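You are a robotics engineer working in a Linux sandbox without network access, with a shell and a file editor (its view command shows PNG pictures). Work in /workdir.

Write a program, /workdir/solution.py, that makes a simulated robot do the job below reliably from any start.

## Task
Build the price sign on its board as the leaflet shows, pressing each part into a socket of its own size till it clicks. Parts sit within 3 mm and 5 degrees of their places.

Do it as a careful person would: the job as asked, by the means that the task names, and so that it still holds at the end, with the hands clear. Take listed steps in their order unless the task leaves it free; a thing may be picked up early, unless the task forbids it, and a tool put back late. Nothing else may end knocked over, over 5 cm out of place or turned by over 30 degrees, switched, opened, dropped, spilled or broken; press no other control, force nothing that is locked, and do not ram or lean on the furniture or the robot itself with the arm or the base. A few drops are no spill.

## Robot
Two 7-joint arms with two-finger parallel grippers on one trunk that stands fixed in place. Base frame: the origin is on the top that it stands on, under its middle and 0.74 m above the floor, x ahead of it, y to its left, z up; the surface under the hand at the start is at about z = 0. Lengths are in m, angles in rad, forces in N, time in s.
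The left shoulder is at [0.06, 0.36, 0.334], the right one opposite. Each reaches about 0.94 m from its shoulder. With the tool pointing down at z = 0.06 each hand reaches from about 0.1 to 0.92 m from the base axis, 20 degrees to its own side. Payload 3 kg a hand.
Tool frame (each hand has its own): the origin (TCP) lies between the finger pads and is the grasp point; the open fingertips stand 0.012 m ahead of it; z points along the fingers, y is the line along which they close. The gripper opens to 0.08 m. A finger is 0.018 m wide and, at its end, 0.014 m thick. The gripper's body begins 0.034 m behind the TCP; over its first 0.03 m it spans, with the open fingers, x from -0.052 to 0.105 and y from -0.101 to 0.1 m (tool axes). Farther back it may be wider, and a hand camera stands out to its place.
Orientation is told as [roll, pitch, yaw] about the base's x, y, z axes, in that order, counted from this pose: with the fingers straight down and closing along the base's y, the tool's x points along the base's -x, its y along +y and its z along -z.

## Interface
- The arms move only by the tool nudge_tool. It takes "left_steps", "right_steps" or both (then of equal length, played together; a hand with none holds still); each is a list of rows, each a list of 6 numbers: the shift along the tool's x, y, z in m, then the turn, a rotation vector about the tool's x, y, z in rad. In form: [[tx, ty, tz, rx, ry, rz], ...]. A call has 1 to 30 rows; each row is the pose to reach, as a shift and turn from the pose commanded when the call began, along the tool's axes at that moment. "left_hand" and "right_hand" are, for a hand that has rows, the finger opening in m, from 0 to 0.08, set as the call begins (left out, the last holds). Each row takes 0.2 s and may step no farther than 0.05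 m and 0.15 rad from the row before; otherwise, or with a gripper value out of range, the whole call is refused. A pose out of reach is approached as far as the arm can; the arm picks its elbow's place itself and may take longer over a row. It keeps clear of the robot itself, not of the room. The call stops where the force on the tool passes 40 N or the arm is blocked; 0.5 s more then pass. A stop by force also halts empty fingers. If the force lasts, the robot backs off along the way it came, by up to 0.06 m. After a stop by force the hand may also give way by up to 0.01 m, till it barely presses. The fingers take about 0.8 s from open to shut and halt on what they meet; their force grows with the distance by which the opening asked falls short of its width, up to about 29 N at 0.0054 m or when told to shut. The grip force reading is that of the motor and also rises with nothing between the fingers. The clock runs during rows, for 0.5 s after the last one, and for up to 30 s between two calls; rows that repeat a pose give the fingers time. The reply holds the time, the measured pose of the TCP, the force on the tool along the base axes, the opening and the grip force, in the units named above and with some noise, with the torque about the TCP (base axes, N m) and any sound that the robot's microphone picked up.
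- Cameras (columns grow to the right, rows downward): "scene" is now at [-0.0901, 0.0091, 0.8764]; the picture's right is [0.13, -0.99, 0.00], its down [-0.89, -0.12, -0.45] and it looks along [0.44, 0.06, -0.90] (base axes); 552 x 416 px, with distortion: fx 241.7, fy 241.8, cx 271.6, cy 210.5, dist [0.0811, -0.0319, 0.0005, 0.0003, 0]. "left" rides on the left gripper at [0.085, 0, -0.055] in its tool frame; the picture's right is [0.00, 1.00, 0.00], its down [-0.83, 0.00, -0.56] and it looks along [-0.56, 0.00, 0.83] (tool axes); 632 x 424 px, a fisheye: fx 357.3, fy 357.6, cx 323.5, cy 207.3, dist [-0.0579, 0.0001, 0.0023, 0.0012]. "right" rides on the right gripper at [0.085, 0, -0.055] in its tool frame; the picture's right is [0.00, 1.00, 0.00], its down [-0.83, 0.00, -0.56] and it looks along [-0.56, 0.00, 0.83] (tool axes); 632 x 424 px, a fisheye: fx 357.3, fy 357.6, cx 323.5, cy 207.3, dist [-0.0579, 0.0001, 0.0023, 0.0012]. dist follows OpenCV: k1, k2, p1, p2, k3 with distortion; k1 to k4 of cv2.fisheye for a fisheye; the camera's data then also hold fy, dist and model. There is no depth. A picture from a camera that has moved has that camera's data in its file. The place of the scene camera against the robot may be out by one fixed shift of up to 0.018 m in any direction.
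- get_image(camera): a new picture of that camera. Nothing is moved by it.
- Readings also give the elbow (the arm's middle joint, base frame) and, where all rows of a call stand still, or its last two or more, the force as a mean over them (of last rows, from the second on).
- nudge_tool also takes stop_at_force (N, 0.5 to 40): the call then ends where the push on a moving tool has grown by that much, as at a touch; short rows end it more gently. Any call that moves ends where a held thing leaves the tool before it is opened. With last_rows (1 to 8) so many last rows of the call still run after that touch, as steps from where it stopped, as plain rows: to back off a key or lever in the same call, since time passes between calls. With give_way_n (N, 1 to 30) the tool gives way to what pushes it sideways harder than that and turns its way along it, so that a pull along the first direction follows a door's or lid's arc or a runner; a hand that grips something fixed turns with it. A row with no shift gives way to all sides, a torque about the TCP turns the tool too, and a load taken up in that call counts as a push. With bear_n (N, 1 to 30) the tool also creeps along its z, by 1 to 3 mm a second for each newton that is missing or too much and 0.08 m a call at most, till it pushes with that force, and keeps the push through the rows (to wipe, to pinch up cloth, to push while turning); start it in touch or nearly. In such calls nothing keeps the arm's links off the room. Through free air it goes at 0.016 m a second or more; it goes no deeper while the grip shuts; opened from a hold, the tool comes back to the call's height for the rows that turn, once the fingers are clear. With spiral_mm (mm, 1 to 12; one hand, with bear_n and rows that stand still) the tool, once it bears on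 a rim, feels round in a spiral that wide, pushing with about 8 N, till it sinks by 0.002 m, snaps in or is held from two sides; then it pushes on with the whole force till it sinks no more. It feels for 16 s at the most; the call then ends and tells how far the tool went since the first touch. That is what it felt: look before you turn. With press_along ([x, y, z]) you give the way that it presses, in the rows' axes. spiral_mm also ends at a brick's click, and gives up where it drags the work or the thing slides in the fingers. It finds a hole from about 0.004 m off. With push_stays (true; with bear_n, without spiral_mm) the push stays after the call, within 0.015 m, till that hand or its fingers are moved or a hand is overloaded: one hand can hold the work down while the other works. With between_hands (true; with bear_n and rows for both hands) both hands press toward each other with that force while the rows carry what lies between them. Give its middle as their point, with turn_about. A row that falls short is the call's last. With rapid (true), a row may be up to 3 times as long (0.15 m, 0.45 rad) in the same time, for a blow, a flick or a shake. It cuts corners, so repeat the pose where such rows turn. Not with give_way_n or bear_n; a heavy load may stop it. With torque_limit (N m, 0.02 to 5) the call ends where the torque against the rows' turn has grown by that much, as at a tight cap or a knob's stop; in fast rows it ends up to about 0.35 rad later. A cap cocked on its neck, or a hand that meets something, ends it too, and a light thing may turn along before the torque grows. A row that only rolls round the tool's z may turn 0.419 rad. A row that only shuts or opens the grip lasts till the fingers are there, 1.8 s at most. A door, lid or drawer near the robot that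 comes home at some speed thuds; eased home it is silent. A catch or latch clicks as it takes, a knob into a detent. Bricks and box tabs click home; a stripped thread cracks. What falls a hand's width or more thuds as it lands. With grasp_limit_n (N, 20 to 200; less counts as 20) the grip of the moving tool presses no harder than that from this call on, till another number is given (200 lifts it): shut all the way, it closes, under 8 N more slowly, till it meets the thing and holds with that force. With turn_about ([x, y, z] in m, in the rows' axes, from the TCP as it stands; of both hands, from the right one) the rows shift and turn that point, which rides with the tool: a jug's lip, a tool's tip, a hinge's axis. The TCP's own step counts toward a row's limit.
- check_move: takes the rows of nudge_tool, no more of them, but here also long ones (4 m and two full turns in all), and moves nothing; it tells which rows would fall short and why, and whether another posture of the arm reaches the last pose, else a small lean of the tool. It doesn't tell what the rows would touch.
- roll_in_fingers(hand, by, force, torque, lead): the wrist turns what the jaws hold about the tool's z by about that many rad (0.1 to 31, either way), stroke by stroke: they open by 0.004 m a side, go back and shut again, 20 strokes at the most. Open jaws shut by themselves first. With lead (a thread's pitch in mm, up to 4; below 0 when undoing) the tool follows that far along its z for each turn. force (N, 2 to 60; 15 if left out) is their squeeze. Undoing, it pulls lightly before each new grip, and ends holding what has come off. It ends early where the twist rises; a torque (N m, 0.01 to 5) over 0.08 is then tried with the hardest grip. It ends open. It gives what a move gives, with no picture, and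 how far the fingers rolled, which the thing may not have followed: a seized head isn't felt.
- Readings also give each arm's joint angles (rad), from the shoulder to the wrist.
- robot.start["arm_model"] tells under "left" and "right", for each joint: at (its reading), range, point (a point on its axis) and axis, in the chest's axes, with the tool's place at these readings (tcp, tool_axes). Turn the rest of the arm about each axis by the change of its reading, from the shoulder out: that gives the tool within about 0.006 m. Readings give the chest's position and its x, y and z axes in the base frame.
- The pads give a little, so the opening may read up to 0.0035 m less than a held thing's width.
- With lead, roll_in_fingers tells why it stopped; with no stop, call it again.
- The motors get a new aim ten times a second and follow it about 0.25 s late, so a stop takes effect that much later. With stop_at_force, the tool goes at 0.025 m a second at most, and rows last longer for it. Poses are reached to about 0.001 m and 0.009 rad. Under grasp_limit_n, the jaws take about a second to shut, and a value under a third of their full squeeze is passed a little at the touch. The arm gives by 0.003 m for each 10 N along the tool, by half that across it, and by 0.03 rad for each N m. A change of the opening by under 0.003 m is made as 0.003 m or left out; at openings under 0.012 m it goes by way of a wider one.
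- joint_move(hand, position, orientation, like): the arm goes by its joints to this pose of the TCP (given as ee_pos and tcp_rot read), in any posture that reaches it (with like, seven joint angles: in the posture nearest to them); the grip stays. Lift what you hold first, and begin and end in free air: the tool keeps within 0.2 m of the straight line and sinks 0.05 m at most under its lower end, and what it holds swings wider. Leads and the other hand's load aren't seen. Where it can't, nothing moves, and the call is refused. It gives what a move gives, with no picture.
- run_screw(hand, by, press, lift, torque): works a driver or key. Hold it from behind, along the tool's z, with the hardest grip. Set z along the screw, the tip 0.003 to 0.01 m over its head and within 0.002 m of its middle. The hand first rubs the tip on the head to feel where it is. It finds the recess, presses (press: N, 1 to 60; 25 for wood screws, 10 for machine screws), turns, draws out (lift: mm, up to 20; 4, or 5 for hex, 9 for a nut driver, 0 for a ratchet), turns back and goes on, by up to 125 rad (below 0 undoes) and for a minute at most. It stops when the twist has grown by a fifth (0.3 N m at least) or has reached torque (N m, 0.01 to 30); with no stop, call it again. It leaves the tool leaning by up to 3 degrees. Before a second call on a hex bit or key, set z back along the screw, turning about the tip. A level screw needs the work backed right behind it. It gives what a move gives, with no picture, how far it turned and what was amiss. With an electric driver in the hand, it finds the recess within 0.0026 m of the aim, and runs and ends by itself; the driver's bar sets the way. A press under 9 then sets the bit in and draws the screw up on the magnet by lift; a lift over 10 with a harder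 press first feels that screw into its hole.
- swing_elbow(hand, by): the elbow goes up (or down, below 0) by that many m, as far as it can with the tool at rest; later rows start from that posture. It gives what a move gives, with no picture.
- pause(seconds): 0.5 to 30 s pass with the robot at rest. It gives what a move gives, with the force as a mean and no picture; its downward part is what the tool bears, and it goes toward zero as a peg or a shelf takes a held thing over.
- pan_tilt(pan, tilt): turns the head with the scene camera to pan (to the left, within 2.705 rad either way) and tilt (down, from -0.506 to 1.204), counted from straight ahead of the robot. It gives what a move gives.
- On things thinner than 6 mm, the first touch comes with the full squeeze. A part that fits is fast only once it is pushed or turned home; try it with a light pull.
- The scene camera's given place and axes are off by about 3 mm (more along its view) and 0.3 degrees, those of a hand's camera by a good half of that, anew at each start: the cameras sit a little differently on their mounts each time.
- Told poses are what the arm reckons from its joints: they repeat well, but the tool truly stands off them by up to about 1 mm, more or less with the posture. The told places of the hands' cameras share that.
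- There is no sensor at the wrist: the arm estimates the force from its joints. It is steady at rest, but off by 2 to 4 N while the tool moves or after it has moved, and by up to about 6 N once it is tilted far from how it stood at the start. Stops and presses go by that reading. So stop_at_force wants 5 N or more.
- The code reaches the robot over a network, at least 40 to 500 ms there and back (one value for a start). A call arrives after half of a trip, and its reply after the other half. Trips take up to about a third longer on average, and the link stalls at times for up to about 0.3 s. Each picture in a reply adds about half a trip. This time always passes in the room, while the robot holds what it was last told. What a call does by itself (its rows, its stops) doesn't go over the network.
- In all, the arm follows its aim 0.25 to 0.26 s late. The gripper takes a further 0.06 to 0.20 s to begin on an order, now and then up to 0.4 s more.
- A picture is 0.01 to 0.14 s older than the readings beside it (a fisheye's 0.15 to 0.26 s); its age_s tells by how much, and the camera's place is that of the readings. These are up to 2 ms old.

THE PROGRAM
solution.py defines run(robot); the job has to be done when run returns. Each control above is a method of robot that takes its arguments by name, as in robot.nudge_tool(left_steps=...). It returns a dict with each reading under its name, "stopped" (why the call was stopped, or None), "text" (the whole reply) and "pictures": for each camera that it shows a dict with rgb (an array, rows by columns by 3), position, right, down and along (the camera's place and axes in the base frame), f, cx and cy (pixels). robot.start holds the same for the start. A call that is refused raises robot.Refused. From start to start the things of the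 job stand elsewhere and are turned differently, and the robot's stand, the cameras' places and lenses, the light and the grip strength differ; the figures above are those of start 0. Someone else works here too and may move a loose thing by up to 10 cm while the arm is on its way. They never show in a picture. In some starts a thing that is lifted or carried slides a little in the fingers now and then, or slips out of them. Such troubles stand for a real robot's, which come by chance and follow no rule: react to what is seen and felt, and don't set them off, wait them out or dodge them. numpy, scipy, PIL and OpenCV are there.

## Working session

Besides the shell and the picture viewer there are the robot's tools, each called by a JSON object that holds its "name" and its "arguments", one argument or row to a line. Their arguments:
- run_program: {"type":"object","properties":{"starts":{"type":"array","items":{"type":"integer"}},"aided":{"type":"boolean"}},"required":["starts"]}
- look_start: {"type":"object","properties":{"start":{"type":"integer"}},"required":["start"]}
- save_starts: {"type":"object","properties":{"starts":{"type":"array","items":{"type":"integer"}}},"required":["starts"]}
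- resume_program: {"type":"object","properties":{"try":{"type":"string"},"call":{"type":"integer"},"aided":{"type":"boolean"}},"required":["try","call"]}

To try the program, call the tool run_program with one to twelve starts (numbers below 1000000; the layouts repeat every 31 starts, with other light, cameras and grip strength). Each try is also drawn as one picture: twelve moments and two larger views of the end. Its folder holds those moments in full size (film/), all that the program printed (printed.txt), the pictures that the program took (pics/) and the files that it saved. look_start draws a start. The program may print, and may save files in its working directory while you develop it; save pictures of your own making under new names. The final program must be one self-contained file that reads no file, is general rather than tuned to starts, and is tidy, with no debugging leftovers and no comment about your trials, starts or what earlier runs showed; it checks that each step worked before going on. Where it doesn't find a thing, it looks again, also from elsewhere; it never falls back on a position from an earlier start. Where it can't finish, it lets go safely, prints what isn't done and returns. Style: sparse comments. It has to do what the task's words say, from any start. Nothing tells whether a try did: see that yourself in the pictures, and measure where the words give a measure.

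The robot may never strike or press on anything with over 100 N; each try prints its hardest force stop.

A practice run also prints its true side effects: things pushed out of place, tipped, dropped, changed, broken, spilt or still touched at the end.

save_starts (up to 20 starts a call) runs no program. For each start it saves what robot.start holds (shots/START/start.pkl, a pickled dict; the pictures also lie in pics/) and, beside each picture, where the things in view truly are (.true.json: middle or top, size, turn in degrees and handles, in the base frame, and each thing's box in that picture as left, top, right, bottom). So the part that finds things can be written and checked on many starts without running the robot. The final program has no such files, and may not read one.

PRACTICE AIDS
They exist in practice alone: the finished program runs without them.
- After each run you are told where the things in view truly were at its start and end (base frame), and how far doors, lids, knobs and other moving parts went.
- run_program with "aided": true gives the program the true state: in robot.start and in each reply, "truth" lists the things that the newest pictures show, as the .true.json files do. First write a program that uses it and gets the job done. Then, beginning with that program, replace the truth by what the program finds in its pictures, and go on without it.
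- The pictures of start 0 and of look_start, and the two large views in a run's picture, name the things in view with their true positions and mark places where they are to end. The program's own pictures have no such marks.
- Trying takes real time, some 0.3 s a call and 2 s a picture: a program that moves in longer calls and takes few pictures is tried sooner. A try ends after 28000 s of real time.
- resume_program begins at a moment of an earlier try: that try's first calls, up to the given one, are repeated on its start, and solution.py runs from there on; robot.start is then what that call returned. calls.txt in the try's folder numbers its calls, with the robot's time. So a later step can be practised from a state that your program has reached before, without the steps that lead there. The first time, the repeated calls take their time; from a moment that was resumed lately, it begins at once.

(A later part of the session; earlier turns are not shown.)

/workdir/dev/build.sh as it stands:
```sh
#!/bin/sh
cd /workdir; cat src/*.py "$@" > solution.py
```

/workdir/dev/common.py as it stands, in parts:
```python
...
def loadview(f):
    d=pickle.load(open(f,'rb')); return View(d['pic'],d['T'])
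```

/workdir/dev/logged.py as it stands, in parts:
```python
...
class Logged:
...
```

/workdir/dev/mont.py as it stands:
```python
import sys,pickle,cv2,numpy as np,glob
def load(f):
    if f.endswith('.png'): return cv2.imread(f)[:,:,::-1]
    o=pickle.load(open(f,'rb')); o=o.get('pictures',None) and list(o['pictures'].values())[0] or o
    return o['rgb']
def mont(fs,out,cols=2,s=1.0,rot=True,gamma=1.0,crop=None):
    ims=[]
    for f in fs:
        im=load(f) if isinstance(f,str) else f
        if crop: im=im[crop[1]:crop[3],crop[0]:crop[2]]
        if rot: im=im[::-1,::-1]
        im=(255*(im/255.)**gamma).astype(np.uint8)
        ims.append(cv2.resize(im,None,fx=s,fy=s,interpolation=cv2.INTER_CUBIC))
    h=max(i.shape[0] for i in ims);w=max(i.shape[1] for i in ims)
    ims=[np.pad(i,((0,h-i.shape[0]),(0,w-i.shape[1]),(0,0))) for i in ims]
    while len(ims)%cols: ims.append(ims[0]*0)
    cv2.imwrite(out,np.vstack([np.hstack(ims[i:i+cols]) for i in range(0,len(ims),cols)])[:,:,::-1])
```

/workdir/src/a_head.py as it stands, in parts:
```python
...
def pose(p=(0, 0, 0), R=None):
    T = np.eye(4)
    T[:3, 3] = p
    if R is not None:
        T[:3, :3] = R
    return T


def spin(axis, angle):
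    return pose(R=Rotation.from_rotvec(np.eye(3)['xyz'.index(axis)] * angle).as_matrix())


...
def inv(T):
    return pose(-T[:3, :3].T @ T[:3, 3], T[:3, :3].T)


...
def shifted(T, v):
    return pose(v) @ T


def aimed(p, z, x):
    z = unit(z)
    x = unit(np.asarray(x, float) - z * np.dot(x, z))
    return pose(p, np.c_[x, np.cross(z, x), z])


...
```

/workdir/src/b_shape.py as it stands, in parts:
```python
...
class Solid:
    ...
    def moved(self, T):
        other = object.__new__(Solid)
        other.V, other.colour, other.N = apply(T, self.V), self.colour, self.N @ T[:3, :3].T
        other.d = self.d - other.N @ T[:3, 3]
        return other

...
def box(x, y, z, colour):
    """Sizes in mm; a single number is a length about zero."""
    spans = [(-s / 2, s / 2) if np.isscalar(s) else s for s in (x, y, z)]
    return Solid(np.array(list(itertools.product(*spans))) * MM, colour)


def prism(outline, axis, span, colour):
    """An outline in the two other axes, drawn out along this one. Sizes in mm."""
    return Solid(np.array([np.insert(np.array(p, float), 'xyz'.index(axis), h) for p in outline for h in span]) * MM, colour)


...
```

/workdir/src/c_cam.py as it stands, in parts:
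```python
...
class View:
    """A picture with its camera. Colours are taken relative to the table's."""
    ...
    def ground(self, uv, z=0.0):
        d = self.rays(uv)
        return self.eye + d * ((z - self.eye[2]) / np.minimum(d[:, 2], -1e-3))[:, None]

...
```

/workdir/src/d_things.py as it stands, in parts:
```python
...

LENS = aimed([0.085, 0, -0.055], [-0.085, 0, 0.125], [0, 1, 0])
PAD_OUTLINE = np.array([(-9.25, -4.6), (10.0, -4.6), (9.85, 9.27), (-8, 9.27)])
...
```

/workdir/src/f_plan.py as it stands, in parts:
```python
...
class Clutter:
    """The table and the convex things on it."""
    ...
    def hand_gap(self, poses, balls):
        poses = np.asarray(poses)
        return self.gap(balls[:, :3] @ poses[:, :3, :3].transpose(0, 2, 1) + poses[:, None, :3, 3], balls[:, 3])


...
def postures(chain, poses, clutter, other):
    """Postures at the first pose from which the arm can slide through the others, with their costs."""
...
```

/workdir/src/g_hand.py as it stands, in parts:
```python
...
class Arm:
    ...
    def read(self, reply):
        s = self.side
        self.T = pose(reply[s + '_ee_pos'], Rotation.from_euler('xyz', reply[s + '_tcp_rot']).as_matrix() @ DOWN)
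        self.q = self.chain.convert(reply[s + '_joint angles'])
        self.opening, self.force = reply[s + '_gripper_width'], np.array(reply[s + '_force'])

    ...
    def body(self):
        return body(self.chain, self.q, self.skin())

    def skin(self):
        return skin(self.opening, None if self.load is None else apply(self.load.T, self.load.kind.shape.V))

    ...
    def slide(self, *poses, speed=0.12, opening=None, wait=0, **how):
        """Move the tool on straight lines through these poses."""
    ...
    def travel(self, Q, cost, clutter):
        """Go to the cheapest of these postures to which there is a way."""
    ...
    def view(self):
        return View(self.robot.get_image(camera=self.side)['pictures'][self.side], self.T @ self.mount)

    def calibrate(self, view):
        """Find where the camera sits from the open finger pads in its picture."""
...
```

View /workdir/dev/m0.png

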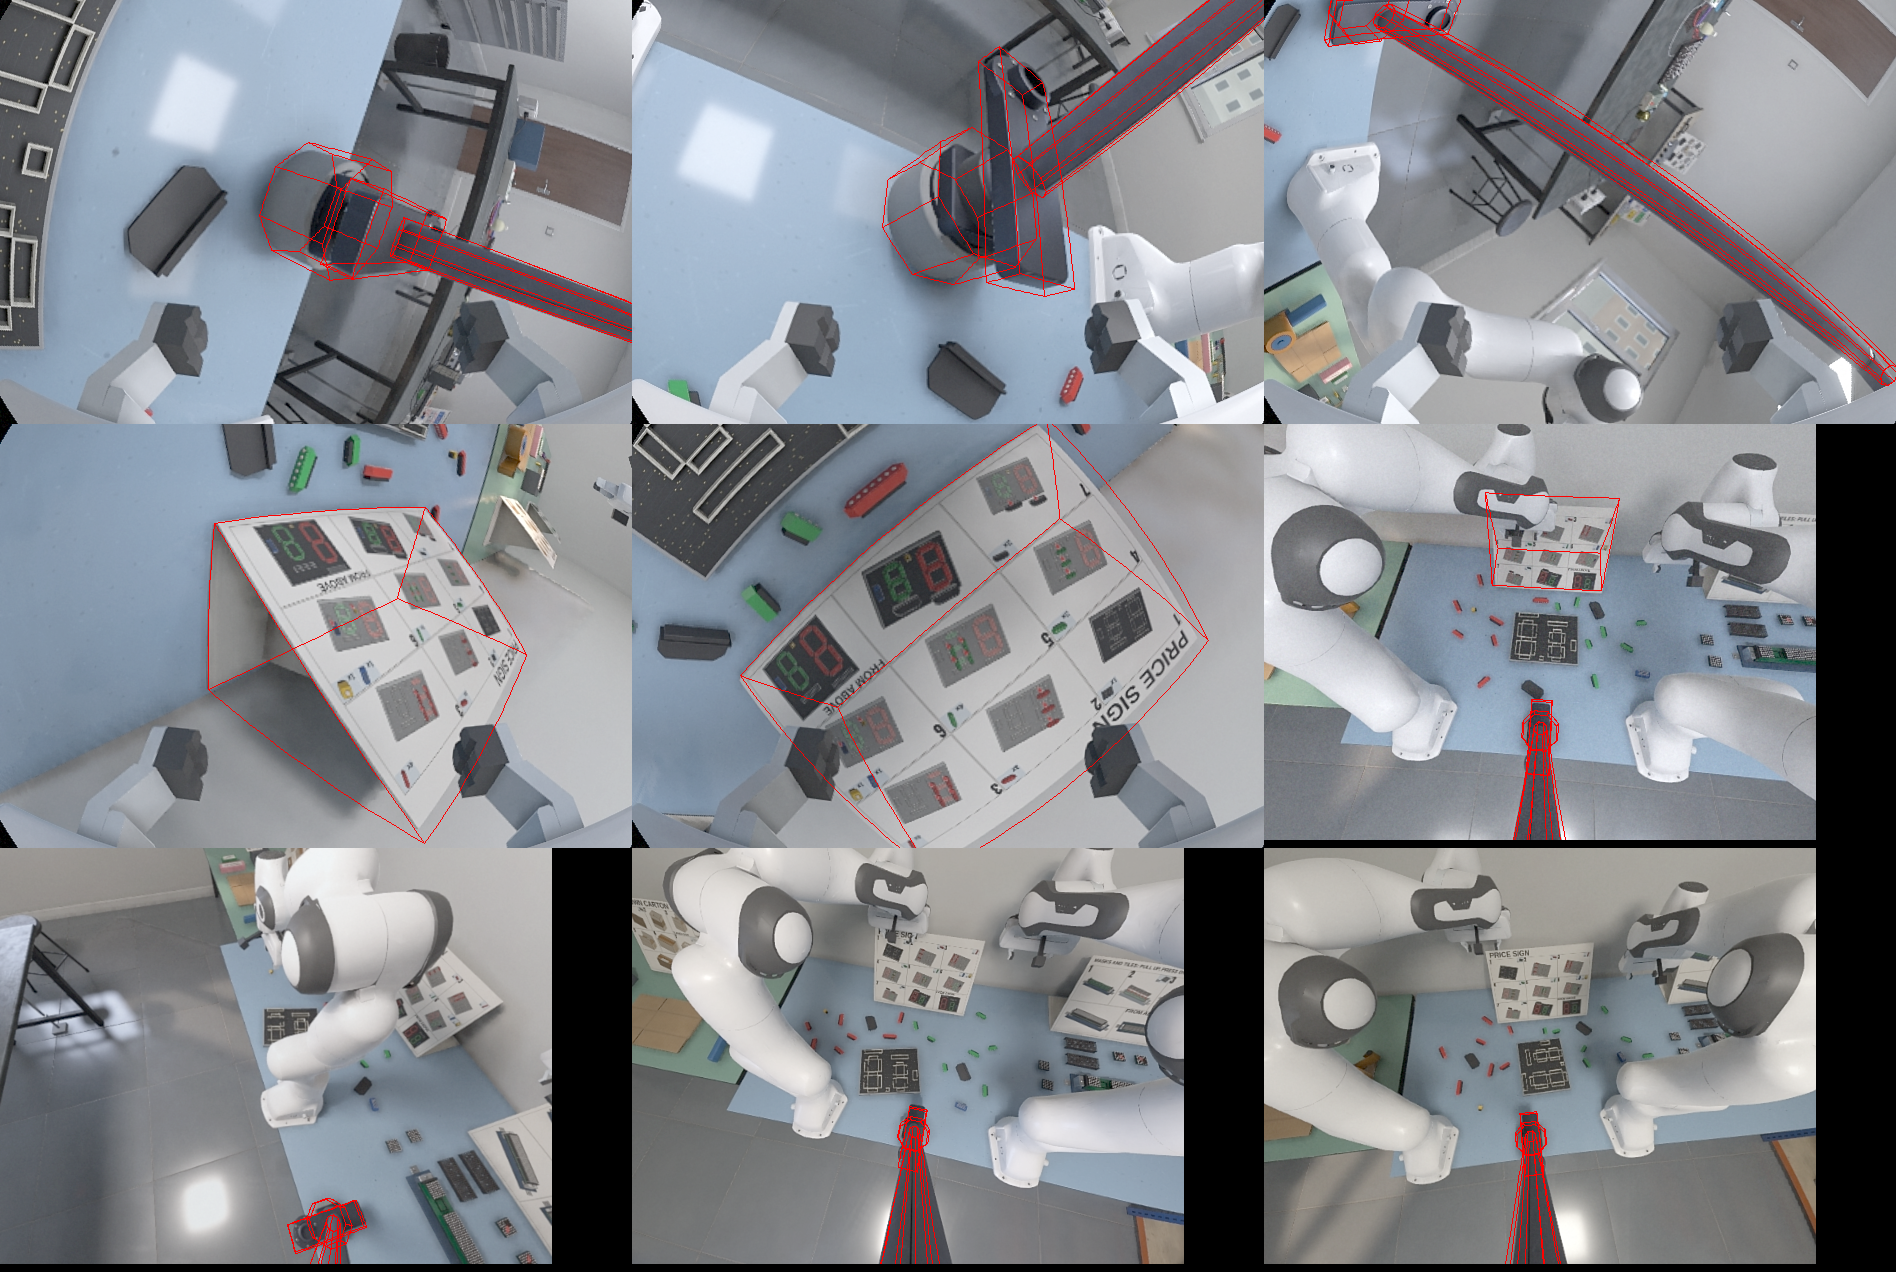

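```bash
cd /workdir; tail -1 runs/011_start3/log.txt | cut -c1-60; tail -1 runs/012_start3/log.txt | cut -c1-60; cat dev/ortho.py; python3 - <<'EOF'
import pickle,numpy as np,json,glob
for n in range(31):
    s=pickle.load(open(f'shots/{n}/start.pkl','rb')); p=s['pictures']['scene']; g=np.array(p['position'])-np.array(p['along'])*p['position'][2]/p['along'][2]
    t=json.load(open(glob.glob(f'shots/{n}/pics/*scene.true.json')[0]))
    if n==0: print(str(t)[:600])
    print(n,np.round(g[:2],2),s['left_ee_pos'],s['right_ee_pos'],s['left_tcp_rot'],s['right_tcp_rot'])
EOF
```

```text
283 [503] joint_move {'hand': 'right', 'position': [0.4, -0.
134 [279] nudge_tool {'right_steps': '7 rows to [ -30.    0.
from common import *
ims=[]
for n in range(31):
    s=pickle.load(open(f'shots/{n}/start.pkl','rb')); v=View(s['pictures']['scene'])
    g=v.ground([[v.pic['cx'],v.pic['cy']]])[0]
    tr=json.load(open(glob.glob(f'shots/{n}/pics/*scene.true.json')[0]))['things']; b=[t for t in tr if t['name']=='sign board']
    print(n,g[:2],b and (b[0]['centre'][:2],b[0]['yaw']),end=' | ')
    X,Y=np.meshgrid(np.arange(0.8,-0.15,-0.004),g[1]+np.arange(0.65,-0.65,-0.004),indexing='ij')
    uv=v.project(np.stack([X,Y,X*0],-1)).astype(np.float32); im=cv2.remap(v.pic['rgb'],uv[...,0],uv[...,1],cv2.INTER_LINEAR)
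    for x in (0.5,0): im[int((0.8-x)/0.004),::3]=(255,255,0)
    cv2.putText(im,str(n),(3,230),0,0.6,(255,0,0),2); ims.append(im)
mont(ims[:30],'dev/m0.png',6,1,rot=False)
{'time_s': 0.0, 'things': [{'name': 'sign board', 'centre': [0.252, 0.032, 0.012], 'size': [0.24, 0.195, 0.024], 'yaw': -8.0, 'tilt': 0, 'foot_top_z': [0.0, 0.024], 'box': [244, 201, 309, 271]}, {'name': 'short red bar', 'centre': [0.265, 0.202, 0.007], 'size': [0.05, 0.014, 0.018], 'yaw': 155.0, 'tilt': 90, 'foot_top_z': [0.0, 0.014], 'box': [230, 220, 240, 231]}, {'name': 'short red bar', 'centre': [0.541, 0.305, 0.007], 'size': [0.05, 0.014, 0.018], 'yaw': 54.0, 'tilt': 90, 'foot_top_z': [0.0, 0.014], 'box': [220, 162, 230, 171]}, {'name': 'short red bar', 'centre': [0.506, 0.19, 0.007], 's
0 [0.34 0.07] [0.6058, 0.1227, 0.3177] [0.5831, -0.3587, 0.3121] [0.0, 0.0, 0.0] [0.0, 0.0, 0.0]
1 [ 0.41 -0.04] [0.5423, 0.1364, 0.2867] [0.5413, -0.3239, 0.2755] [0.0, 0.002, -0.001] [0.0, 0.0, 0.0]
2 [0.19 0.19] [0.5602, 0.3706, 0.2817] [0.5713, -0.1711, 0.3267] [0.0, 0.0, 0.0] [0.0, 0.0, 0.0]
3 [0.33 0.04] [0.5406, 0.0948, 0.2757] [0.4222, -0.3353, 0.2988] [0.0, 0.0, 0.0] [0.0, 0.0, 0.002]
4 [0.27 0.01] [0.6347, 0.1164, 0.3227] [0.4403, -0.2839, 0.3427] [0.0, 0.0, 0.0] [0.0, -0.002, -0.002]
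5 [ 0.32 -0.02] [0.5968, 0.0009, 0.2569] [0.4486, -0.5001, 0.2418] [-0.002, 0.0, 0.0] [0.0, 0.0, 0.0]
6 [0.28 0.01] [0.545, 0.1269, 0.343] [0.5423, -0.297, 0.3406] [0.0, 0.0, 0.0] [0.0, 0.0, 0.0]
7 [ 0.28 -0.11] [0.5961, -0.0429, 0.3209] [0.4144, -0.5587, 0.3086] [0.0, 0.0, 0.0] [0.0, 0.0, 0.0]
8 [0.31 0.01] [0.6494, 0.1497, 0.3421] [0.586, -0.3255, 0.306] [0.0, 0.0, 0.0] [0.0, 0.0, 0.0]
9 [0.29 0.09] [0.6176, 0.1816, 0.2929] [0.5605, -0.247, 0.3281] [0.0, 0.0, 0.0] [0.0, 0.0, 0.0]
10 [0.37 0.16] [0.4642, 0.2645, 0.2942] [0.578, -0.1336, 0.2624] [0.0, 0.0, 0.0] [0.0, 0.002, 0.0]
11 [0.2  0.32] [0.4552, 0.5021, 0.2849] [0.4842, 0.0313, 0.3281] [0.0, 0.0, 0.002] [0.0, 0.0, -0.002]
12 [0.01 0.55] [0.0685, 0.7801, 0.2995] [0.5523, 0.093, 0.3117] [0.0, 0.0, 0.002] [0.0, 0.0, 0.0]
13 [ 0.37 -0.01] [0.5639, 0.0404, 0.316] [0.498, -0.3379, 0.3244] [0.0, 0.0, 0.0] [0.0, 0.0, 0.0]
14 [ 0.38 -0.02] [0.6144, 0.0827, 0.2952] [0.4546, -0.3236, 0.2579] [0.0, 0.0, -0.002] [0.0, 0.0, 0.0]
15 [0.33 0.1 ] [0.6175, 0.2388, 0.3107] [0.4837, -0.282, 0.2773] [0.0, -0.001, 0.0] [0.0, 0.0, 0.0]
16 [0.29 0.12] [0.5291, 0.397, 0.2916] [0.5237, -0.1771, 0.3145] [0.0, 0.0, 0.0] [0.0, 0.0, 0.0]
17 [0.27 0.1 ] [0.5582, 0.1954, 0.3434] [0.5283, -0.28, 0.3489] [0.0, -0.002, -0.001] [0.0, 0.0, 0.0]
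18 [0.26 0.13] [0.4871, 0.2703, 0.2603] [0.5148, -0.2047, 0.2987] [0.0, 0.0, 0.0] [0.0, 0.0, 0.0]
19 [0.45 0.11] [0.6457, 0.1853, 0.2553] [0.516, -0.3057, 0.3505] [0.0, 0.0, 0.0] [-0.002, -0.002, 0.002]
20 [ 0.36 -0.01] [0.6091, 0.1213, 0.2499] [0.5261, -0.4009, 0.3352] [0.0, 0.0, 0.0] [0.0, 0.0, -0.002]
21 [ 0.34 -0.04] [0.5671, 0.1825, 0.3404] [0.5244, -0.2689, 0.3194] [0.0, 0.0, 0.0] [0.0, 0.0, 0.0]
22 [0.28 0.25] [0.0689, 0.7799, 0.2627] [0.5468, 0.0328, 0.2769] [0.002, 0.0, 0.002] [0.0, 0.002, 0.0]
23 [ 0.31 -0.01] [0.51, 0.1767, 0.272] [0.563, -0.2346, 0.3097] [0.0, 0.004, -0.002] [0.0, 0.0, 0.0]
24 [ 0.32 -0.05] [0.6031, 0.1004, 0.3395] [0.4984, -0.4583, 0.2564] [0.0, 0.0, 0.0] [-0.001, 0.0, 0.002]
25 [0.36 0.06] [0.5, 0.1769, 0.3207] [0.5098, -0.2857, 0.3133] [0.0, 0.0, -0.002] [0.0, 0.0, 0.0]
26 [0.26 0.07] [0.5406, 0.2369, 0.2916] [0.5277, -0.2651, 0.262] [0.0, 0.0, 0.0] [0.0, 0.0, -0.002]
27 [0.33 0.03] [0.6425, 0.2505, 0.3095] [0.536, -0.1619, 0.2818] [0.0, 0.0, 0.0] [-0.004, 0.002, 0.003]
28 [0.3  0.22] [0.4566, 0.3829, 0.3353] [0.6753, -0.1685, 0.3214] [0.0, 0.002, 0.0] [0.0, 0.0, 0.0]
29 [0.31 0.  ] [0.5492, 0.1093, 0.2608] [0.4292, -0.3111, 0.2735] [0.0, 0.0, 0.0] [-0.002, -0.002, 0.002]
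30 [0.32 0.09] [0.55, 0.2854, 0.2649] [0.5908, -0.2814, 0.2619] [0.0, 0.0, 0.0] [0.0, 0.0, 0.0]
```

```bash
cd /workdir && python3 - <<'EOF'
s=open('src/d_things.py').read()
s=s.replace("""LENS = aimed(""","""OCTAGON = np.array([(np.cos(a), np.sin(a)) for a in (np.arange(8) + 0.5) * np.pi / 4]) / np.cos(np.pi / 8)
MAST = [prism(OCTAGON * 51, 'z', (0, 66), 'hand'), box((-110, 74), 56, (84, 108), 'hand'),
        prism(OCTAGON * 17, 'z', (0, 900), 'hand').moved(pose([0, 0, 0.1]) @ spin('y', -0.24))]
# The leaflet's frame lies in the middle of its lower edge, x pointing to its back.
LEAFLET = prism([(-2, 0), (146, 266), (195, 266), (195, 0)], 'y', (-219, 219), 'white')

LENS = aimed(""")
open('src/d_things.py','w').write(s)
EOF
cat > dev/probe4.py <<'EOF'

def run(robot):
    robot = Logged(robot)
    L, R = Arm(robot, 'left'), Arm(robot, 'right'); L.other, R.other = R, L
    cl = Clutter(MAST + [box((330, 900), 4000, (0, 280), 'x'), box((-50, 900), 4000, (0, 120), 'x'), box((760, 900), 4000, (0, 2000), 'x')])
    v = View(robot.start['pictures']['scene']); c = v.ground([v.size / 2])[0]
    for a in (L, R): a.slide(pose([min(a.T[0, 3], 0.55), a.T[1, 3], 0.38], a.T[:3, :3]) @ pose([0, 0, 0]) if 0 else shifted(a.T, [0, 0, 0.38 - a.T[2, 3]]))
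    def park(a, y):
        q1 = a.chain.sign * (0.9 if abs(y) < 0.3 or y * a.chain.sign < 0 else 2.2)
        print('park', a.side, a.travel(np.array([[q1, -0.6, 0, -2.5, 0, 1.9, 0]]), np.zeros(1), cl))
    n = 0; done = set(); last = None
    for y in c[1] + np.array([0.42, 0.14, -0.14, -0.42]):
        a = L if y > 0 else R
        if a is not last: park(a.other, y); last = a
        for x in ((0.15, 0.45) if n % 4 == 0 else (0.45, 0.15)):
            at = np.array([x, y, 0]); out = []
            for lean, az in [(0, 0)] + [(l, k * np.pi / 3) for l in (0.25, 0.5) for k in range(6)]:
                eye = at + 0.42 * np.array([np.tan(lean) * np.cos(az), np.tan(lean) * np.sin(az), 1])
                for roll in np.arange(8) * np.pi / 4:
                    T = aimed(eye, at - eye, [np.sin(roll), np.cos(roll), 0]) @ inv(LENS)
                    if cl.hand_gap([T], a.skin())[0] > 0.02 and np.hypot(*(at - a.chain.base)[:2]) + np.hypot(*(eye - a.chain.base)[:2]) > 0:
                        Q, cost = postures(a.chain, [T], cl, a.other.body()); out.append((Q, cost + 3 * lean + 0.7 * abs(np.sin(roll))))
            ok = a.travel(np.vstack([o[0] for o in out]), np.concatenate([o[1] for o in out]), cl)
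            if ok:
                v = a.view()
                if a.side not in done and a.calibrate(v): done.add(a.side)
                print(n, a.side, at, v.eye, a.q, done)
                pickle.dump(dict(pic=v.pic, T=v.T, tool=a.T, q={b.side: b.q for b in (L, R)}, side=a.side), open(f'v{n:03d}.pkl', 'wb'))
            n += 1
EOF
dev/build.sh dev/logged.py dev/probe4.py
```

```text
(no output)
```

{"name": "run_program", "arguments": {
  "starts": [3,12,13,17,22,25],
  "aided": true
}}

```text
start 3: the program ran to its end; ended at 35 s after 20 calls; force stops 0; side effects: none; picture: runs/014_start3/film.png
truly, at the start (base frame, m): sign board middle [0.325, 0.0, 0.012], turned -90.0 degrees; short red bar middle [0.15, 0.197, 0.007], turned -42.0 degrees; short red bar middle [0.319, 0.316, 0.007], turned -122.0 degrees; short red bar middle [0.303, 0.183, 0.007], turned 23.0 degrees; long red bar middle [0.487, 0.026, 0.007], turned 0.0 degrees; long red bar middle [0.562, 0.274, 0.007], turned -69.0 degrees; long red bar middle [0.435, 0.34, 0.007], turned -58.0 degrees; long red bar middle [0.382, 0.187, 0.007], turned 152.0 degrees; short green bar middle [0.463, -0.042, 0.006], turned -167.0 degrees; short green bar middle [0.316, -0.158, 0.006], turned -161.0 degrees; short green bar middle [0.415, -0.349, 0.006], turned -83.0 degrees; long green bar middle [0.18, -0.174, 0.006], turned 103.0 degrees; long green bar middle [0.49, -0.113, 0.006], turned 78.0 degrees; long green bar middle [0.313, -0.291, 0.006], turned -32.0 degrees; long green bar middle [0.368, -0.212, 0.006], turned -79.0 degrees; yellow dot middle [0.424, 0.275, 0.007], turned -74.0 degrees
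truly, at the end (base frame, m): sign board middle [0.325, 0.0, 0.012], turned -90.0 degrees; short red bar middle [0.15, 0.197, 0.007], turned -42.0 degrees; short red bar middle [0.319, 0.316, 0.007], turned -122.0 degrees; short red bar middle [0.303, 0.183, 0.007], turned 23.0 degrees; long red bar middle [0.487, 0.026, 0.007], turned 0.0 degrees; long red bar middle [0.562, 0.274, 0.007], turned -69.0 degrees; long red bar middle [0.435, 0.34, 0.007], turned -58.0 degrees; long red bar middle [0.382, 0.187, 0.007], turned 152.0 degrees; short green bar middle [0.463, -0.042, 0.006], turned -167.0 degrees; short green bar middle [0.316, -0.158, 0.006], turned -161.0 degrees; short green bar middle [0.415, -0.349, 0.006], turned -83.0 degrees; long green bar middle [0.18, -0.174, 0.006], turned 103.0 degrees; long green bar middle [0.49, -0.113, 0.006], turned 78.0 degrees; long green bar middle [0.313, -0.291, 0.006], turned -32.0 degrees; long green bar middle [0.368, -0.212, 0.006], turned -79.0 degrees; yellow dot middle [0.424, 0.275, 0.007], turned -74.0 degrees
park right True
0 left [0.15 0.44 0.  ] [0.15 0.44 0.42] [ 0.04 -0.96  0.22 -2.82  0.26  1.27  0.12] {'left'}
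1 left [0.45 0.44 0.  ] [0.45 0.44 0.42] [ 0.52  0.06 -0.39 -1.98  0.1   1.44  0.11] {'left'}
2 left [0.45 0.16 0.  ] [0.45 0.16 0.42] [ 0.31  0.17 -0.7  -1.89 -0.11  1.47 -0.39] {'left'}
3 left [0.15 0.16 0.  ] [0.15 0.16 0.42] [-0.4  -0.73 -0.24 -2.71 -0.46  1.46 -0.47] {'left'}
park left True
4 right [ 0.15 -0.12  0.  ] [ 0.15 -0.12  0.42] [-0.16 -0.88  0.78 -2.6   0.72  1.25  0.23] {'right', 'left'}
5 right [ 0.45 -0.12  0.  ] [ 0.45 -0.12  0.42] [ 0.18  0.19  0.25 -1.82  0.19  1.46  0.41] {'right', 'left'}
6 right [ 0.45 -0.4   0.  ] [ 0.45 -0.4   0.42] [-0.54  0.04  0.47 -2.   -0.05  1.45 -0.05] {'right', 'left'}
7 right [ 0.15 -0.4   0.  ] [ 0.25 -0.4   0.42] [-0.35 -0.45  0.23 -2.57 -0.04  1.29 -0.18] {'right', 'left'}

start 12: the program ran to its end; ended at 29 s after 20 calls; force stops 0; side effects: none; picture: runs/014_start12/film.png
truly, at the start (base frame, m): sign board middle [0.123, 0.677, 0.012], turned -16.0 degrees; short red bar middle [0.343, 0.674, 0.007], turned -78.0 degrees; short red bar middle [0.41, 1.12, 0.007], turned 82.0 degrees; short red bar middle [0.38, 0.591, 0.007], turned 142.0 degrees; long red bar middle [0.332, 0.744, 0.007], turned 70.0 degrees; long red bar middle [0.374, 1.018, 0.007], turned -168.0 degrees; long red bar middle [0.476, 0.819, 0.007], turned -170.0 degrees; long red bar middle [0.401, 0.849, 0.007], turned -59.0 degrees; short green bar middle [0.444, 0.442, 0.006], turned -103.0 degrees; short green bar middle [0.334, 0.425, 0.006], turned 106.0 degrees; short green bar middle [0.446, 0.629, 0.006], turned 167.0 degrees; long green bar middle [0.33, 0.498, 0.006], turned 108.0 degrees; long green bar middle [0.408, 0.543, 0.006], turned -91.0 degrees; long green bar middle [0.416, 0.682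, 0.006], turned -60.0 degrees; long green bar middle [0.099, 0.46, 0.006], turned 33.0 degrees; yellow dot middle [0.14, 1.021, 0.007], turned 27.0 degrees
truly, at the end (base frame, m): sign board middle [0.123, 0.677, 0.012], turned -16.0 degrees; short red bar middle [0.343, 0.674, 0.007], turned -78.0 degrees; short red bar middle [0.38, 0.591, 0.007], turned 142.0 degrees; long red bar middle [0.332, 0.744, 0.007], turned 70.0 degrees; long red bar middle [0.374, 1.018, 0.007], turned -168.0 degrees; long red bar middle [0.476, 0.819, 0.007], turned -170.0 degrees; long red bar middle [0.401, 0.849, 0.007], turned -59.0 degrees; short green bar middle [0.444, 0.442, 0.006], turned -103.0 degrees; short green bar middle [0.334, 0.425, 0.006], turned 106.0 degrees; short green bar middle [0.446, 0.629, 0.006], turned 167.0 degrees; long green bar middle [0.33, 0.498, 0.006], turned 108.0 degrees; long green bar middle [0.408, 0.543, 0.006], turned -91.0 degrees; long green bar middle [0.416, 0.682, 0.006], turned -60.0 degrees; long green bar middle [0.099, 0.46, 0.006], turned 33.0 degrees; blue driver middle [0.288, 0.267, 0.01], turned 168.0 degrees; black visor middle [0.569, 0.943, 0.006], turned 161.0 degrees
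park right True
0 left [0.15 0.98 0.  ] [0.15 0.98 0.41] [ 1.09  0.39  0.14 -1.58  0.51  1.73  1.07] {'left'}
1 left [0.45 0.98 0.  ] [0.45 0.98 0.41] [ 0.83  0.57 -0.02 -1.34  0.65  1.86  1.39] {'left'}
2 left [0.45 0.7  0.  ] [0.45 0.7  0.41] [ 0.34  0.33  0.25 -1.63  0.24  1.45  0.56] {'left'}
3 left [0.15 0.7  0.  ] [0.15 0.7  0.41] [ 0.55 -0.39  0.38 -2.46  0.59  1.65  0.69] {'left'}
4 left [0.15 0.42 0.  ] [0.15 0.42 0.41] [ 0.24 -0.96 -0.01 -2.84  0.13  1.29  0.24] {'left'}
5 left [0.45 0.42 0.  ] [0.45 0.42 0.41] [-0.21  0.04  0.33 -2.    0.05  1.45  0.11] {'left'}
6 left [0.45 0.14 0.  ] [0.45 0.14 0.41] [-0.44  0.16  0.07 -1.85 -0.22  1.45 -0.34] {'left'}
7 left [0.15 0.14 0.  ] [0.15 0.14 0.41] [-0.62 -0.66 -0.1  -2.69 -0.43  1.54 -0.58] {'left'}

start 13: the program ran to its end; ended at 33 s after 20 calls; force stops 0; side effects: none; picture: runs/014_start13/film.png
truly, at the start (base frame, m): sign board middle [0.325, 0.0, 0.012], turned -90.0 degrees; short red bar middle [0.183, -0.018, 0.007], turned -54.0 degrees; short red bar middle [0.362, 0.426, 0.007], turned 30.0 degrees; short red bar middle [0.475, 0.319, 0.007], turned -69.0 degrees; long red bar middle [0.212, 0.238, 0.007], turned 176.0 degrees; long red bar middle [0.297, 0.308, 0.007], turned -1.0 degrees; long red bar middle [0.382, 0.313, 0.007], turned 117.0 degrees; long red bar middle [0.456, 0.432, 0.007], turned 102.0 degrees; short green bar middle [0.271, -0.268, 0.006], turned 41.0 degrees; short green bar middle [0.246, -0.423, 0.006], turned 6.0 degrees; short green bar middle [0.484, -0.043, 0.006], turned 171.0 degrees; long green bar middle [0.338, -0.19, 0.006], turned -170.0 degrees; long green bar middle [0.469, -0.181, 0.006], turned 103.0 degrees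; long green bar middle [0.173, -0.106, 0.006], turned -179.0 degrees; long green bar middle [0.232, -0.165, 0.006], turned -105.0 degrees; yellow dot middle [0.539, 0.301, 0.007], turned 44.0 degrees
truly, at the end (base frame, m): sign board middle [0.325, 0.0, 0.012], turned -90.0 degrees; short red bar middle [0.183, -0.018, 0.007], turned -54.0 degrees; short red bar middle [0.362, 0.426, 0.007], turned 30.0 degrees; short red bar middle [0.475, 0.319, 0.007], turned -69.0 degrees; long red bar middle [0.212, 0.238, 0.007], turned 176.0 degrees; long red bar middle [0.297, 0.308, 0.007], turned -1.0 degrees; long red bar middle [0.382, 0.313, 0.007], turned 117.0 degrees; long red bar middle [0.456, 0.432, 0.007], turned 102.0 degrees; short green bar middle [0.271, -0.268, 0.006], turned 41.0 degrees; short green bar middle [0.246, -0.423, 0.006], turned 6.0 degrees; short green bar middle [0.484, -0.043, 0.006], turned 171.0 degrees; long green bar middle [0.338, -0.19, 0.006], turned -170.0 degrees; long green bar middle [0.469, -0.181, 0.006], turned 103.0 degrees; long green bar middle [0.173, -0.106, 0.006], turned -179.0 degrees; long green bar middle [0.232, -0.165, 0.006], turned -105.0 degrees; blue driver middle [0.472, -0.279, 0.01], turned -142.0 degrees
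park right True
0 left [0.15 0.39 0.  ] [0.26 0.39 0.42] [-0.15 -0.45  0.21 -2.56  0.09  1.27 -0.02] {'left'}
1 left [0.45 0.39 0.  ] [0.45 0.39 0.42] [-0.04  0.04  0.09 -2.    0.03  1.44  0.05] {'left'}
2 left [0.45 0.11 0.  ] [0.45 0.11 0.42] [-0.3   0.2  -0.14 -1.81 -0.22  1.46 -0.41] {'left'}
3 left [0.15 0.11 0.  ] [0.15 0.11 0.42] [-0.56 -0.59 -0.21 -2.63 -0.5   1.56 -0.59] {'left'}
park left True
4 right [ 0.15 -0.17  0.  ] [ 0.15 -0.17  0.42] [-0.19 -0.97  0.69 -2.68  0.63  1.21  0.11] {'right', 'left'}
5 right [ 0.45 -0.17  0.  ] [ 0.45 -0.17  0.42] [-0.12  0.14  0.47 -1.9   0.14  1.46  0.34] {'right', 'left'}
6 right [ 0.45 -0.45  0.  ] [ 0.45 -0.45  0.42] [-0.82  0.07  0.67 -1.98 -0.12  1.44 -0.12] {'right', 'left'}
7 right [ 0.15 -0.45  0.  ] [ 0.26 -0.45  0.42] [-0.51 -0.42  0.26 -2.55 -0.14  1.32 -0.29] {'right', 'left'}

start 17: the program ran to its end; ended at 31 s after 20 calls; force stops 0; side effects: none; picture: runs/014_start17/film.png
truly, at the start (base frame, m): sign board middle [0.276, 0.067, 0.012], turned -178.0 degrees; short red bar middle [0.343, 0.31, 0.007], turned 41.0 degrees; short red bar middle [0.468, 0.186, 0.007], turned 57.0 degrees; short red bar middle [0.464, 0.016, 0.007], turned -150.0 degrees; long red bar middle [0.204, 0.315, 0.007], turned 106.0 degrees; long red bar middle [0.46, 0.318, 0.007], turned -176.0 degrees; long red bar middle [0.369, 0.463, 0.007], turned 65.0 degrees; long red bar middle [0.215, 0.418, 0.007], turned -113.0 degrees; short green bar middle [0.505, -0.3, 0.006], turned -152.0 degrees; short green bar middle [0.407, -0.255, 0.006], turned -66.0 degrees; short green bar middle [0.144, -0.277, 0.006], turned 86.0 degrees; long green bar middle [0.117, -0.093, 0.006], turned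 -33.0 degrees; long green bar middle [0.321, -0.299, 0.006], turned -170.0 degrees; long green bar middle [0.358, -0.171, 0.006], turned 7.0 degrees; long green bar middle [0.213, -0.164, 0.006], turned 89.0 degrees; yellow dot middle [0.376, 0.24, 0.007], turned 144.0 degrees
truly, at the end (base frame, m): sign board middle [0.276, 0.067, 0.012], turned -178.0 degrees; short red bar middle [0.343, 0.31, 0.007], turned 41.0 degrees; short red bar middle [0.468, 0.186, 0.007], turned 57.0 degrees; short red bar middle [0.464, 0.016, 0.007], turned -150.0 degrees; long red bar middle [0.204, 0.315, 0.007], turned 106.0 degrees; long red bar middle [0.46, 0.318, 0.007], turned -176.0 degrees; long red bar middle [0.369, 0.463, 0.007], turned 65.0 degrees; long red bar middle [0.215, 0.418, 0.007], turned -113.0 degrees; short green bar middle [0.505, -0.3, 0.006], turned -152.0 degrees; short green bar middle [0.407, -0.255, 0.006], turned -66.0 degrees; short green bar middle [0.144, -0.277, 0.006], turned 86.0 degrees; long green bar middle [0.117, -0.093, 0.006], turned -33.0 degrees; long green bar middle [0.321, -0.299, 0.006], turned -170.0 degrees; long green bar middle [0.358, -0.171, 0.006], turned 7.0 degrees; long green bar middle [0.213, -0.164, 0.006], turned 89.0 degrees; yellow dot middle [0.376, 0.24, 0.007], turned 144.0 degrees
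park right True
0 left [0.15 0.51 0.  ] [0.15 0.51 0.42] [ 0.31 -0.84  0.19 -2.77  0.37  1.38  0.37] {'left'}
1 left [0.45 0.51 0.  ] [0.45 0.51 0.42] [ 0.21  0.09  0.05 -1.93  0.15  1.45  0.25] {'left'}
2 left [0.45 0.23 0.  ] [0.45 0.23 0.42] [-0.05  0.08 -0.18 -1.95 -0.12  1.45 -0.22] {'left'}
3 left [0.15 0.23 0.  ] [0.15 0.23 0.42] [-0.3  -0.87 -0.15 -2.79 -0.33  1.36 -0.34] {'left'}
park left True
4 right [ 0.15 -0.05  0.  ] [ 0.15 -0.05  0.42] [-0.08 -0.68  0.85 -2.48  0.77  1.39  0.42] {'left', 'right'}
5 right [ 0.45 -0.05  0.  ] [ 0.45 -0.05  0.42] [ 0.19  0.29  0.36 -1.7   0.21  1.46  0.54] {'left', 'right'}
6 right [ 0.45 -0.33  0.  ] [ 0.45 -0.33  0.42] [-0.18 -0.09  0.02 -2.17  0.34  1.58  0.54] {'left', 'right'}
7 right [ 0.15 -0.33  0.  ] [ 0.26 -0.33  0.42] [ 0.11 -0.44 -0.03 -2.57  0.05  1.28  0.08] {'left', 'right'}

start 22: the program ran to its end; ended at 33 s after 21 calls; force stops 0; side effects: none; picture: runs/014_start22/film.png
truly, at the start (base frame, m): sign board middle [0.372, 0.336, 0.012], turned 4.0 degrees; short red bar middle [0.539, 0.542, 0.007], turned 31.0 degrees; short red bar middle [0.117, 0.478, 0.007], turned 39.0 degrees; short red bar middle [0.186, 0.467, 0.007], turned -159.0 degrees; long red bar middle [0.471, 0.641, 0.007], turned 38.0 degrees; long red bar middle [0.098, 0.547, 0.007], turned 84.0 degrees; long red bar middle [0.197, 0.69, 0.007], turned 22.0 degrees; long red bar middle [0.415, 0.566, 0.007], turned 92.0 degrees; short green bar middle [0.418, 0.146, 0.006], turned -120.0 degrees; short green bar middle [0.223, -0.126, 0.006], turned 130.0 degrees; short green bar middle [0.331, -0.041, 0.006], turned -91.0 degrees; long green bar middle [0.324, -0.11, 0.006], turned -84.0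 degrees; long green bar middle [0.418, 0.05, 0.006], turned -9.0 degrees; long green bar middle [0.31, 0.113, 0.006], turned 140.0 degrees; long green bar middle [0.104, -0.024, 0.006], turned -168.0 degrees; yellow dot middle [0.193, 0.574, 0.007], turned 178.0 degrees
truly, at the end (base frame, m): sign board middle [0.372, 0.336, 0.012], turned 4.0 degrees; short red bar middle [0.539, 0.542, 0.007], turned 31.0 degrees; short red bar middle [0.117, 0.478, 0.007], turned 39.0 degrees; short red bar middle [0.186, 0.467, 0.007], turned -159.0 degrees; long red bar middle [0.471, 0.641, 0.007], turned 38.0 degrees; long red bar middle [0.098, 0.547, 0.007], turned 84.0 degrees; long red bar middle [0.197, 0.69, 0.007], turned 22.0 degrees; long red bar middle [0.415, 0.566, 0.007], turned 92.0 degrees; short green bar middle [0.418, 0.146, 0.006], turned -120.0 degrees; short green bar middle [0.223, -0.126, 0.006], turned 130.0 degrees; short green bar middle [0.331, -0.041, 0.006], turned -91.0 degrees; long green bar middle [0.324, -0.11, 0.006], turned -84.0 degrees; long green bar middle [0.418, 0.05, 0.006], turned -9.0 degrees; long green bar middle [0.31, 0.113, 0.006], turned 140.0 degrees; long green bar middle [0.104, -0.024, 0.006], turned -168.0 degrees; yellow dot middle [0.193, 0.574, 0.007], turned 178.0 degrees
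park right True
0 left [0.15 0.66 0.  ] [0.15 0.66 0.42] [ 1.41 -0.52 -0.47 -2.57  0.28  1.76  0.93] {'left'}
1 left [0.45 0.66 0.  ] [0.45 0.66 0.42] [ 0.65  0.27 -0.17 -1.71  0.31  1.43  0.43] {'left'}
2 left [0.45 0.38 0.  ] [0.45 0.38 0.42] [ 0.3  -0.09 -0.46 -2.17  0.3   1.58  0.55] {'left'}
3 left [0.15 0.38 0.  ] [0.26 0.38 0.42] [ 0.43 -0.47 -0.35 -2.57 -0.02  1.28  0.18] {'left'}
4 left [0.15 0.1  0.  ] [0.15 0.1  0.42] [-0.13 -0.68 -0.6  -2.59 -0.65  1.43 -0.42] {'left'}
5 left [0.45 0.1  0.  ] [0.45 0.1  0.42] [-0.39  0.21 -0.05 -1.79 -0.23  1.45 -0.41] {'left'}
park left True
6 right [ 0.45 -0.18  0.  ] [ 0.45 -0.18  0.42] [-0.23  0.14  0.58 -1.9   0.12  1.46  0.34] {'left', 'right'}
7 right [ 0.15 -0.18  0.  ] [ 0.15 -0.18  0.42] [ 0.43 -0.77  0.17 -2.74  0.41  1.45  0.47] {'left', 'right'}

start 25: the program ran to its end; ended at 38 s after 20 calls; force stops 0; side effects: none; picture: runs/014_start25/film.png
truly, at the start (base frame, m): sign board middle [0.324, 0.111, 0.012], turned -90.0 degrees; short red bar middle [0.292, 0.405, 0.007], turned 39.0 degrees; short red bar middle [0.341, 0.516, 0.007], turned 15.0 degrees; short red bar middle [0.179, 0.131, 0.007], turned -87.0 degrees; long red bar middle [0.466, 0.054, 0.007], turned -42.0 degrees; long red bar middle [0.257, 0.329, 0.007], turned -52.0 degrees; long red bar middle [0.45, 0.299, 0.007], turned 128.0 degrees; long red bar middle [0.549, 0.354, 0.007], turned 159.0 degrees; short green bar middle [0.284, -0.252, 0.006], turned -153.0 degrees; short green bar middle [0.323, -0.142, 0.006], turned -98.0 degrees; short green bar middle [0.49, -0.171, 0.006], turned -30.0 degrees; long green bar middle [0.195, -0.104, 0.006], turned -139.0 degrees; long green bar middle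 [0.264, -0.119, 0.006], turned 160.0 degrees; long green bar middle [0.09, 0.111, 0.006], turned -115.0 degrees; long green bar middle [0.173, -0.181, 0.006], turned -48.0 degrees; blue driver middle [0.375, -0.144, 0.01], turned 152.0 degrees
truly, at the end (base frame, m): sign board middle [0.324, 0.111, 0.012], turned -90.0 degrees; short red bar middle [0.292, 0.405, 0.007], turned 39.0 degrees; short red bar middle [0.341, 0.516, 0.007], turned 15.0 degrees; short red bar middle [0.179, 0.131, 0.007], turned -87.0 degrees; long red bar middle [0.466, 0.054, 0.007], turned -42.0 degrees; long red bar middle [0.257, 0.329, 0.007], turned -52.0 degrees; long red bar middle [0.45, 0.299, 0.007], turned 128.0 degrees; long red bar middle [0.549, 0.354, 0.007], turned 159.0 degrees; short green bar middle [0.284, -0.252, 0.006], turned -153.0 degrees; short green bar middle [0.323, -0.142, 0.006], turned -98.0 degrees; short green bar middle [0.49, -0.171, 0.006], turned -30.0 degrees; long green bar middle [0.195, -0.104, 0.006], turned -139.0 degrees; long green bar middle [0.264, -0.119, 0.006], turned 160.0 degrees; long green bar middle [0.09, 0.111, 0.006], turned -115.0 degrees; long green bar middle [0.173, -0.181, 0.006], turned -48.0 degrees; yellow dot middle [0.171, 0.396, 0.007], turned 148.0 degrees
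park right True
0 left [0.15 0.47 0.  ] [0.15 0.47 0.42] [ 0.18 -0.92  0.18 -2.81  0.3   1.32  0.24] {'left'}
1 left [0.45 0.47 0.  ] [0.45 0.47 0.42] [ 0.13  0.07  0.06 -1.97  0.11  1.44  0.17] {'left'}
2 left [0.45 0.19 0.  ] [0.45 0.19 0.42] [-0.28  0.11 -0.03 -1.91 -0.17  1.45 -0.28] {'left'}
3 left [0.15 0.19 0.  ] [0.15 0.19 0.42] [-0.44 -0.78 -0.14 -2.75 -0.38  1.44 -0.46] {'left'}
park left True
4 right [ 0.15 -0.09  0.  ] [ 0.15 -0.09  0.42] [-0.16 -0.83  0.83 -2.55  0.76  1.28  0.28] {'left', 'right'}
5 right [ 0.45 -0.09  0.  ] [ 0.45 -0.09  0.42] [ 0.1   0.23  0.39 -1.78  0.19  1.46  0.47] {'left', 'right'}
6 right [ 0.45 -0.37  0.  ] [ 0.45 -0.38  0.42] [-0.27 -0.07  0.02 -2.14  0.3   1.55  0.46] {'left', 'right'}
7 right [ 0.15 -0.37  0.  ] [ 0.26 -0.37  0.42] [ 0.09 -0.45 -0.12 -2.57 -0.05  1.28  0.01] {'left', 'right'}
```

```bash
cd /workdir; for d in runs/01[4-9]*; do echo $d $(tail -1 $d/log.txt | cut -c1-20) $(grep -c REFUSED $d/log.txt); done; cat runs/01[4-9]_start12/printed.txt
```

```text
runs/014_start12 20 [43] get_image {' 0
runs/014_start13 20 [48] get_image {' 0
runs/014_start17 20 [44] get_image {' 0
runs/014_start22 21 [48] get_image {' 0
runs/014_start25 20 [49] get_image {' 0
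runs/014_start3 20 [45] get_image {' 0
park right True
0 left [0.15 0.98 0.  ] [0.15 0.98 0.41] [ 1.09  0.39  0.14 -1.58  0.51  1.73  1.07] {'left'}
1 left [0.45 0.98 0.  ] [0.45 0.98 0.41] [ 0.83  0.57 -0.02 -1.34  0.65  1.86  1.39] {'left'}
2 left [0.45 0.7  0.  ] [0.45 0.7  0.41] [ 0.34  0.33  0.25 -1.63  0.24  1.45  0.56] {'left'}
3 left [0.15 0.7  0.  ] [0.15 0.7  0.41] [ 0.55 -0.39  0.38 -2.46  0.59  1.65  0.69] {'left'}
4 left [0.15 0.42 0.  ] [0.15 0.42 0.41] [ 0.24 -0.96 -0.01 -2.84  0.13  1.29  0.24] {'left'}
5 left [0.45 0.42 0.  ] [0.45 0.42 0.41] [-0.21  0.04  0.33 -2.    0.05  1.45  0.11] {'left'}
6 left [0.45 0.14 0.  ] [0.45 0.14 0.41] [-0.44  0.16  0.07 -1.85 -0.22  1.45 -0.34] {'left'}
7 left [0.15 0.14 0.  ] [0.15 0.14 0.41] [-0.62 -0.66 -0.1  -2.69 -0.43  1.54 -0.58] {'left'}
```

```bash
cd /workdir && cat > dev/t.py <<'EOF'
from common import *
ims=[]
for n,ks in ((13,(1,2,3,5)),(17,(1,2,5,7)),(25,(0,2,4,5)),(12,(2,3,4,6))):
    for k in ks: ims.append(loadview(f'runs/014_start{n}/v{k:03d}.pkl').pic['rgb'])
mont(ims,'dev/m0.png',4,0.78)
EOF
python3 dev/t.py
```

```text
(no output)
```

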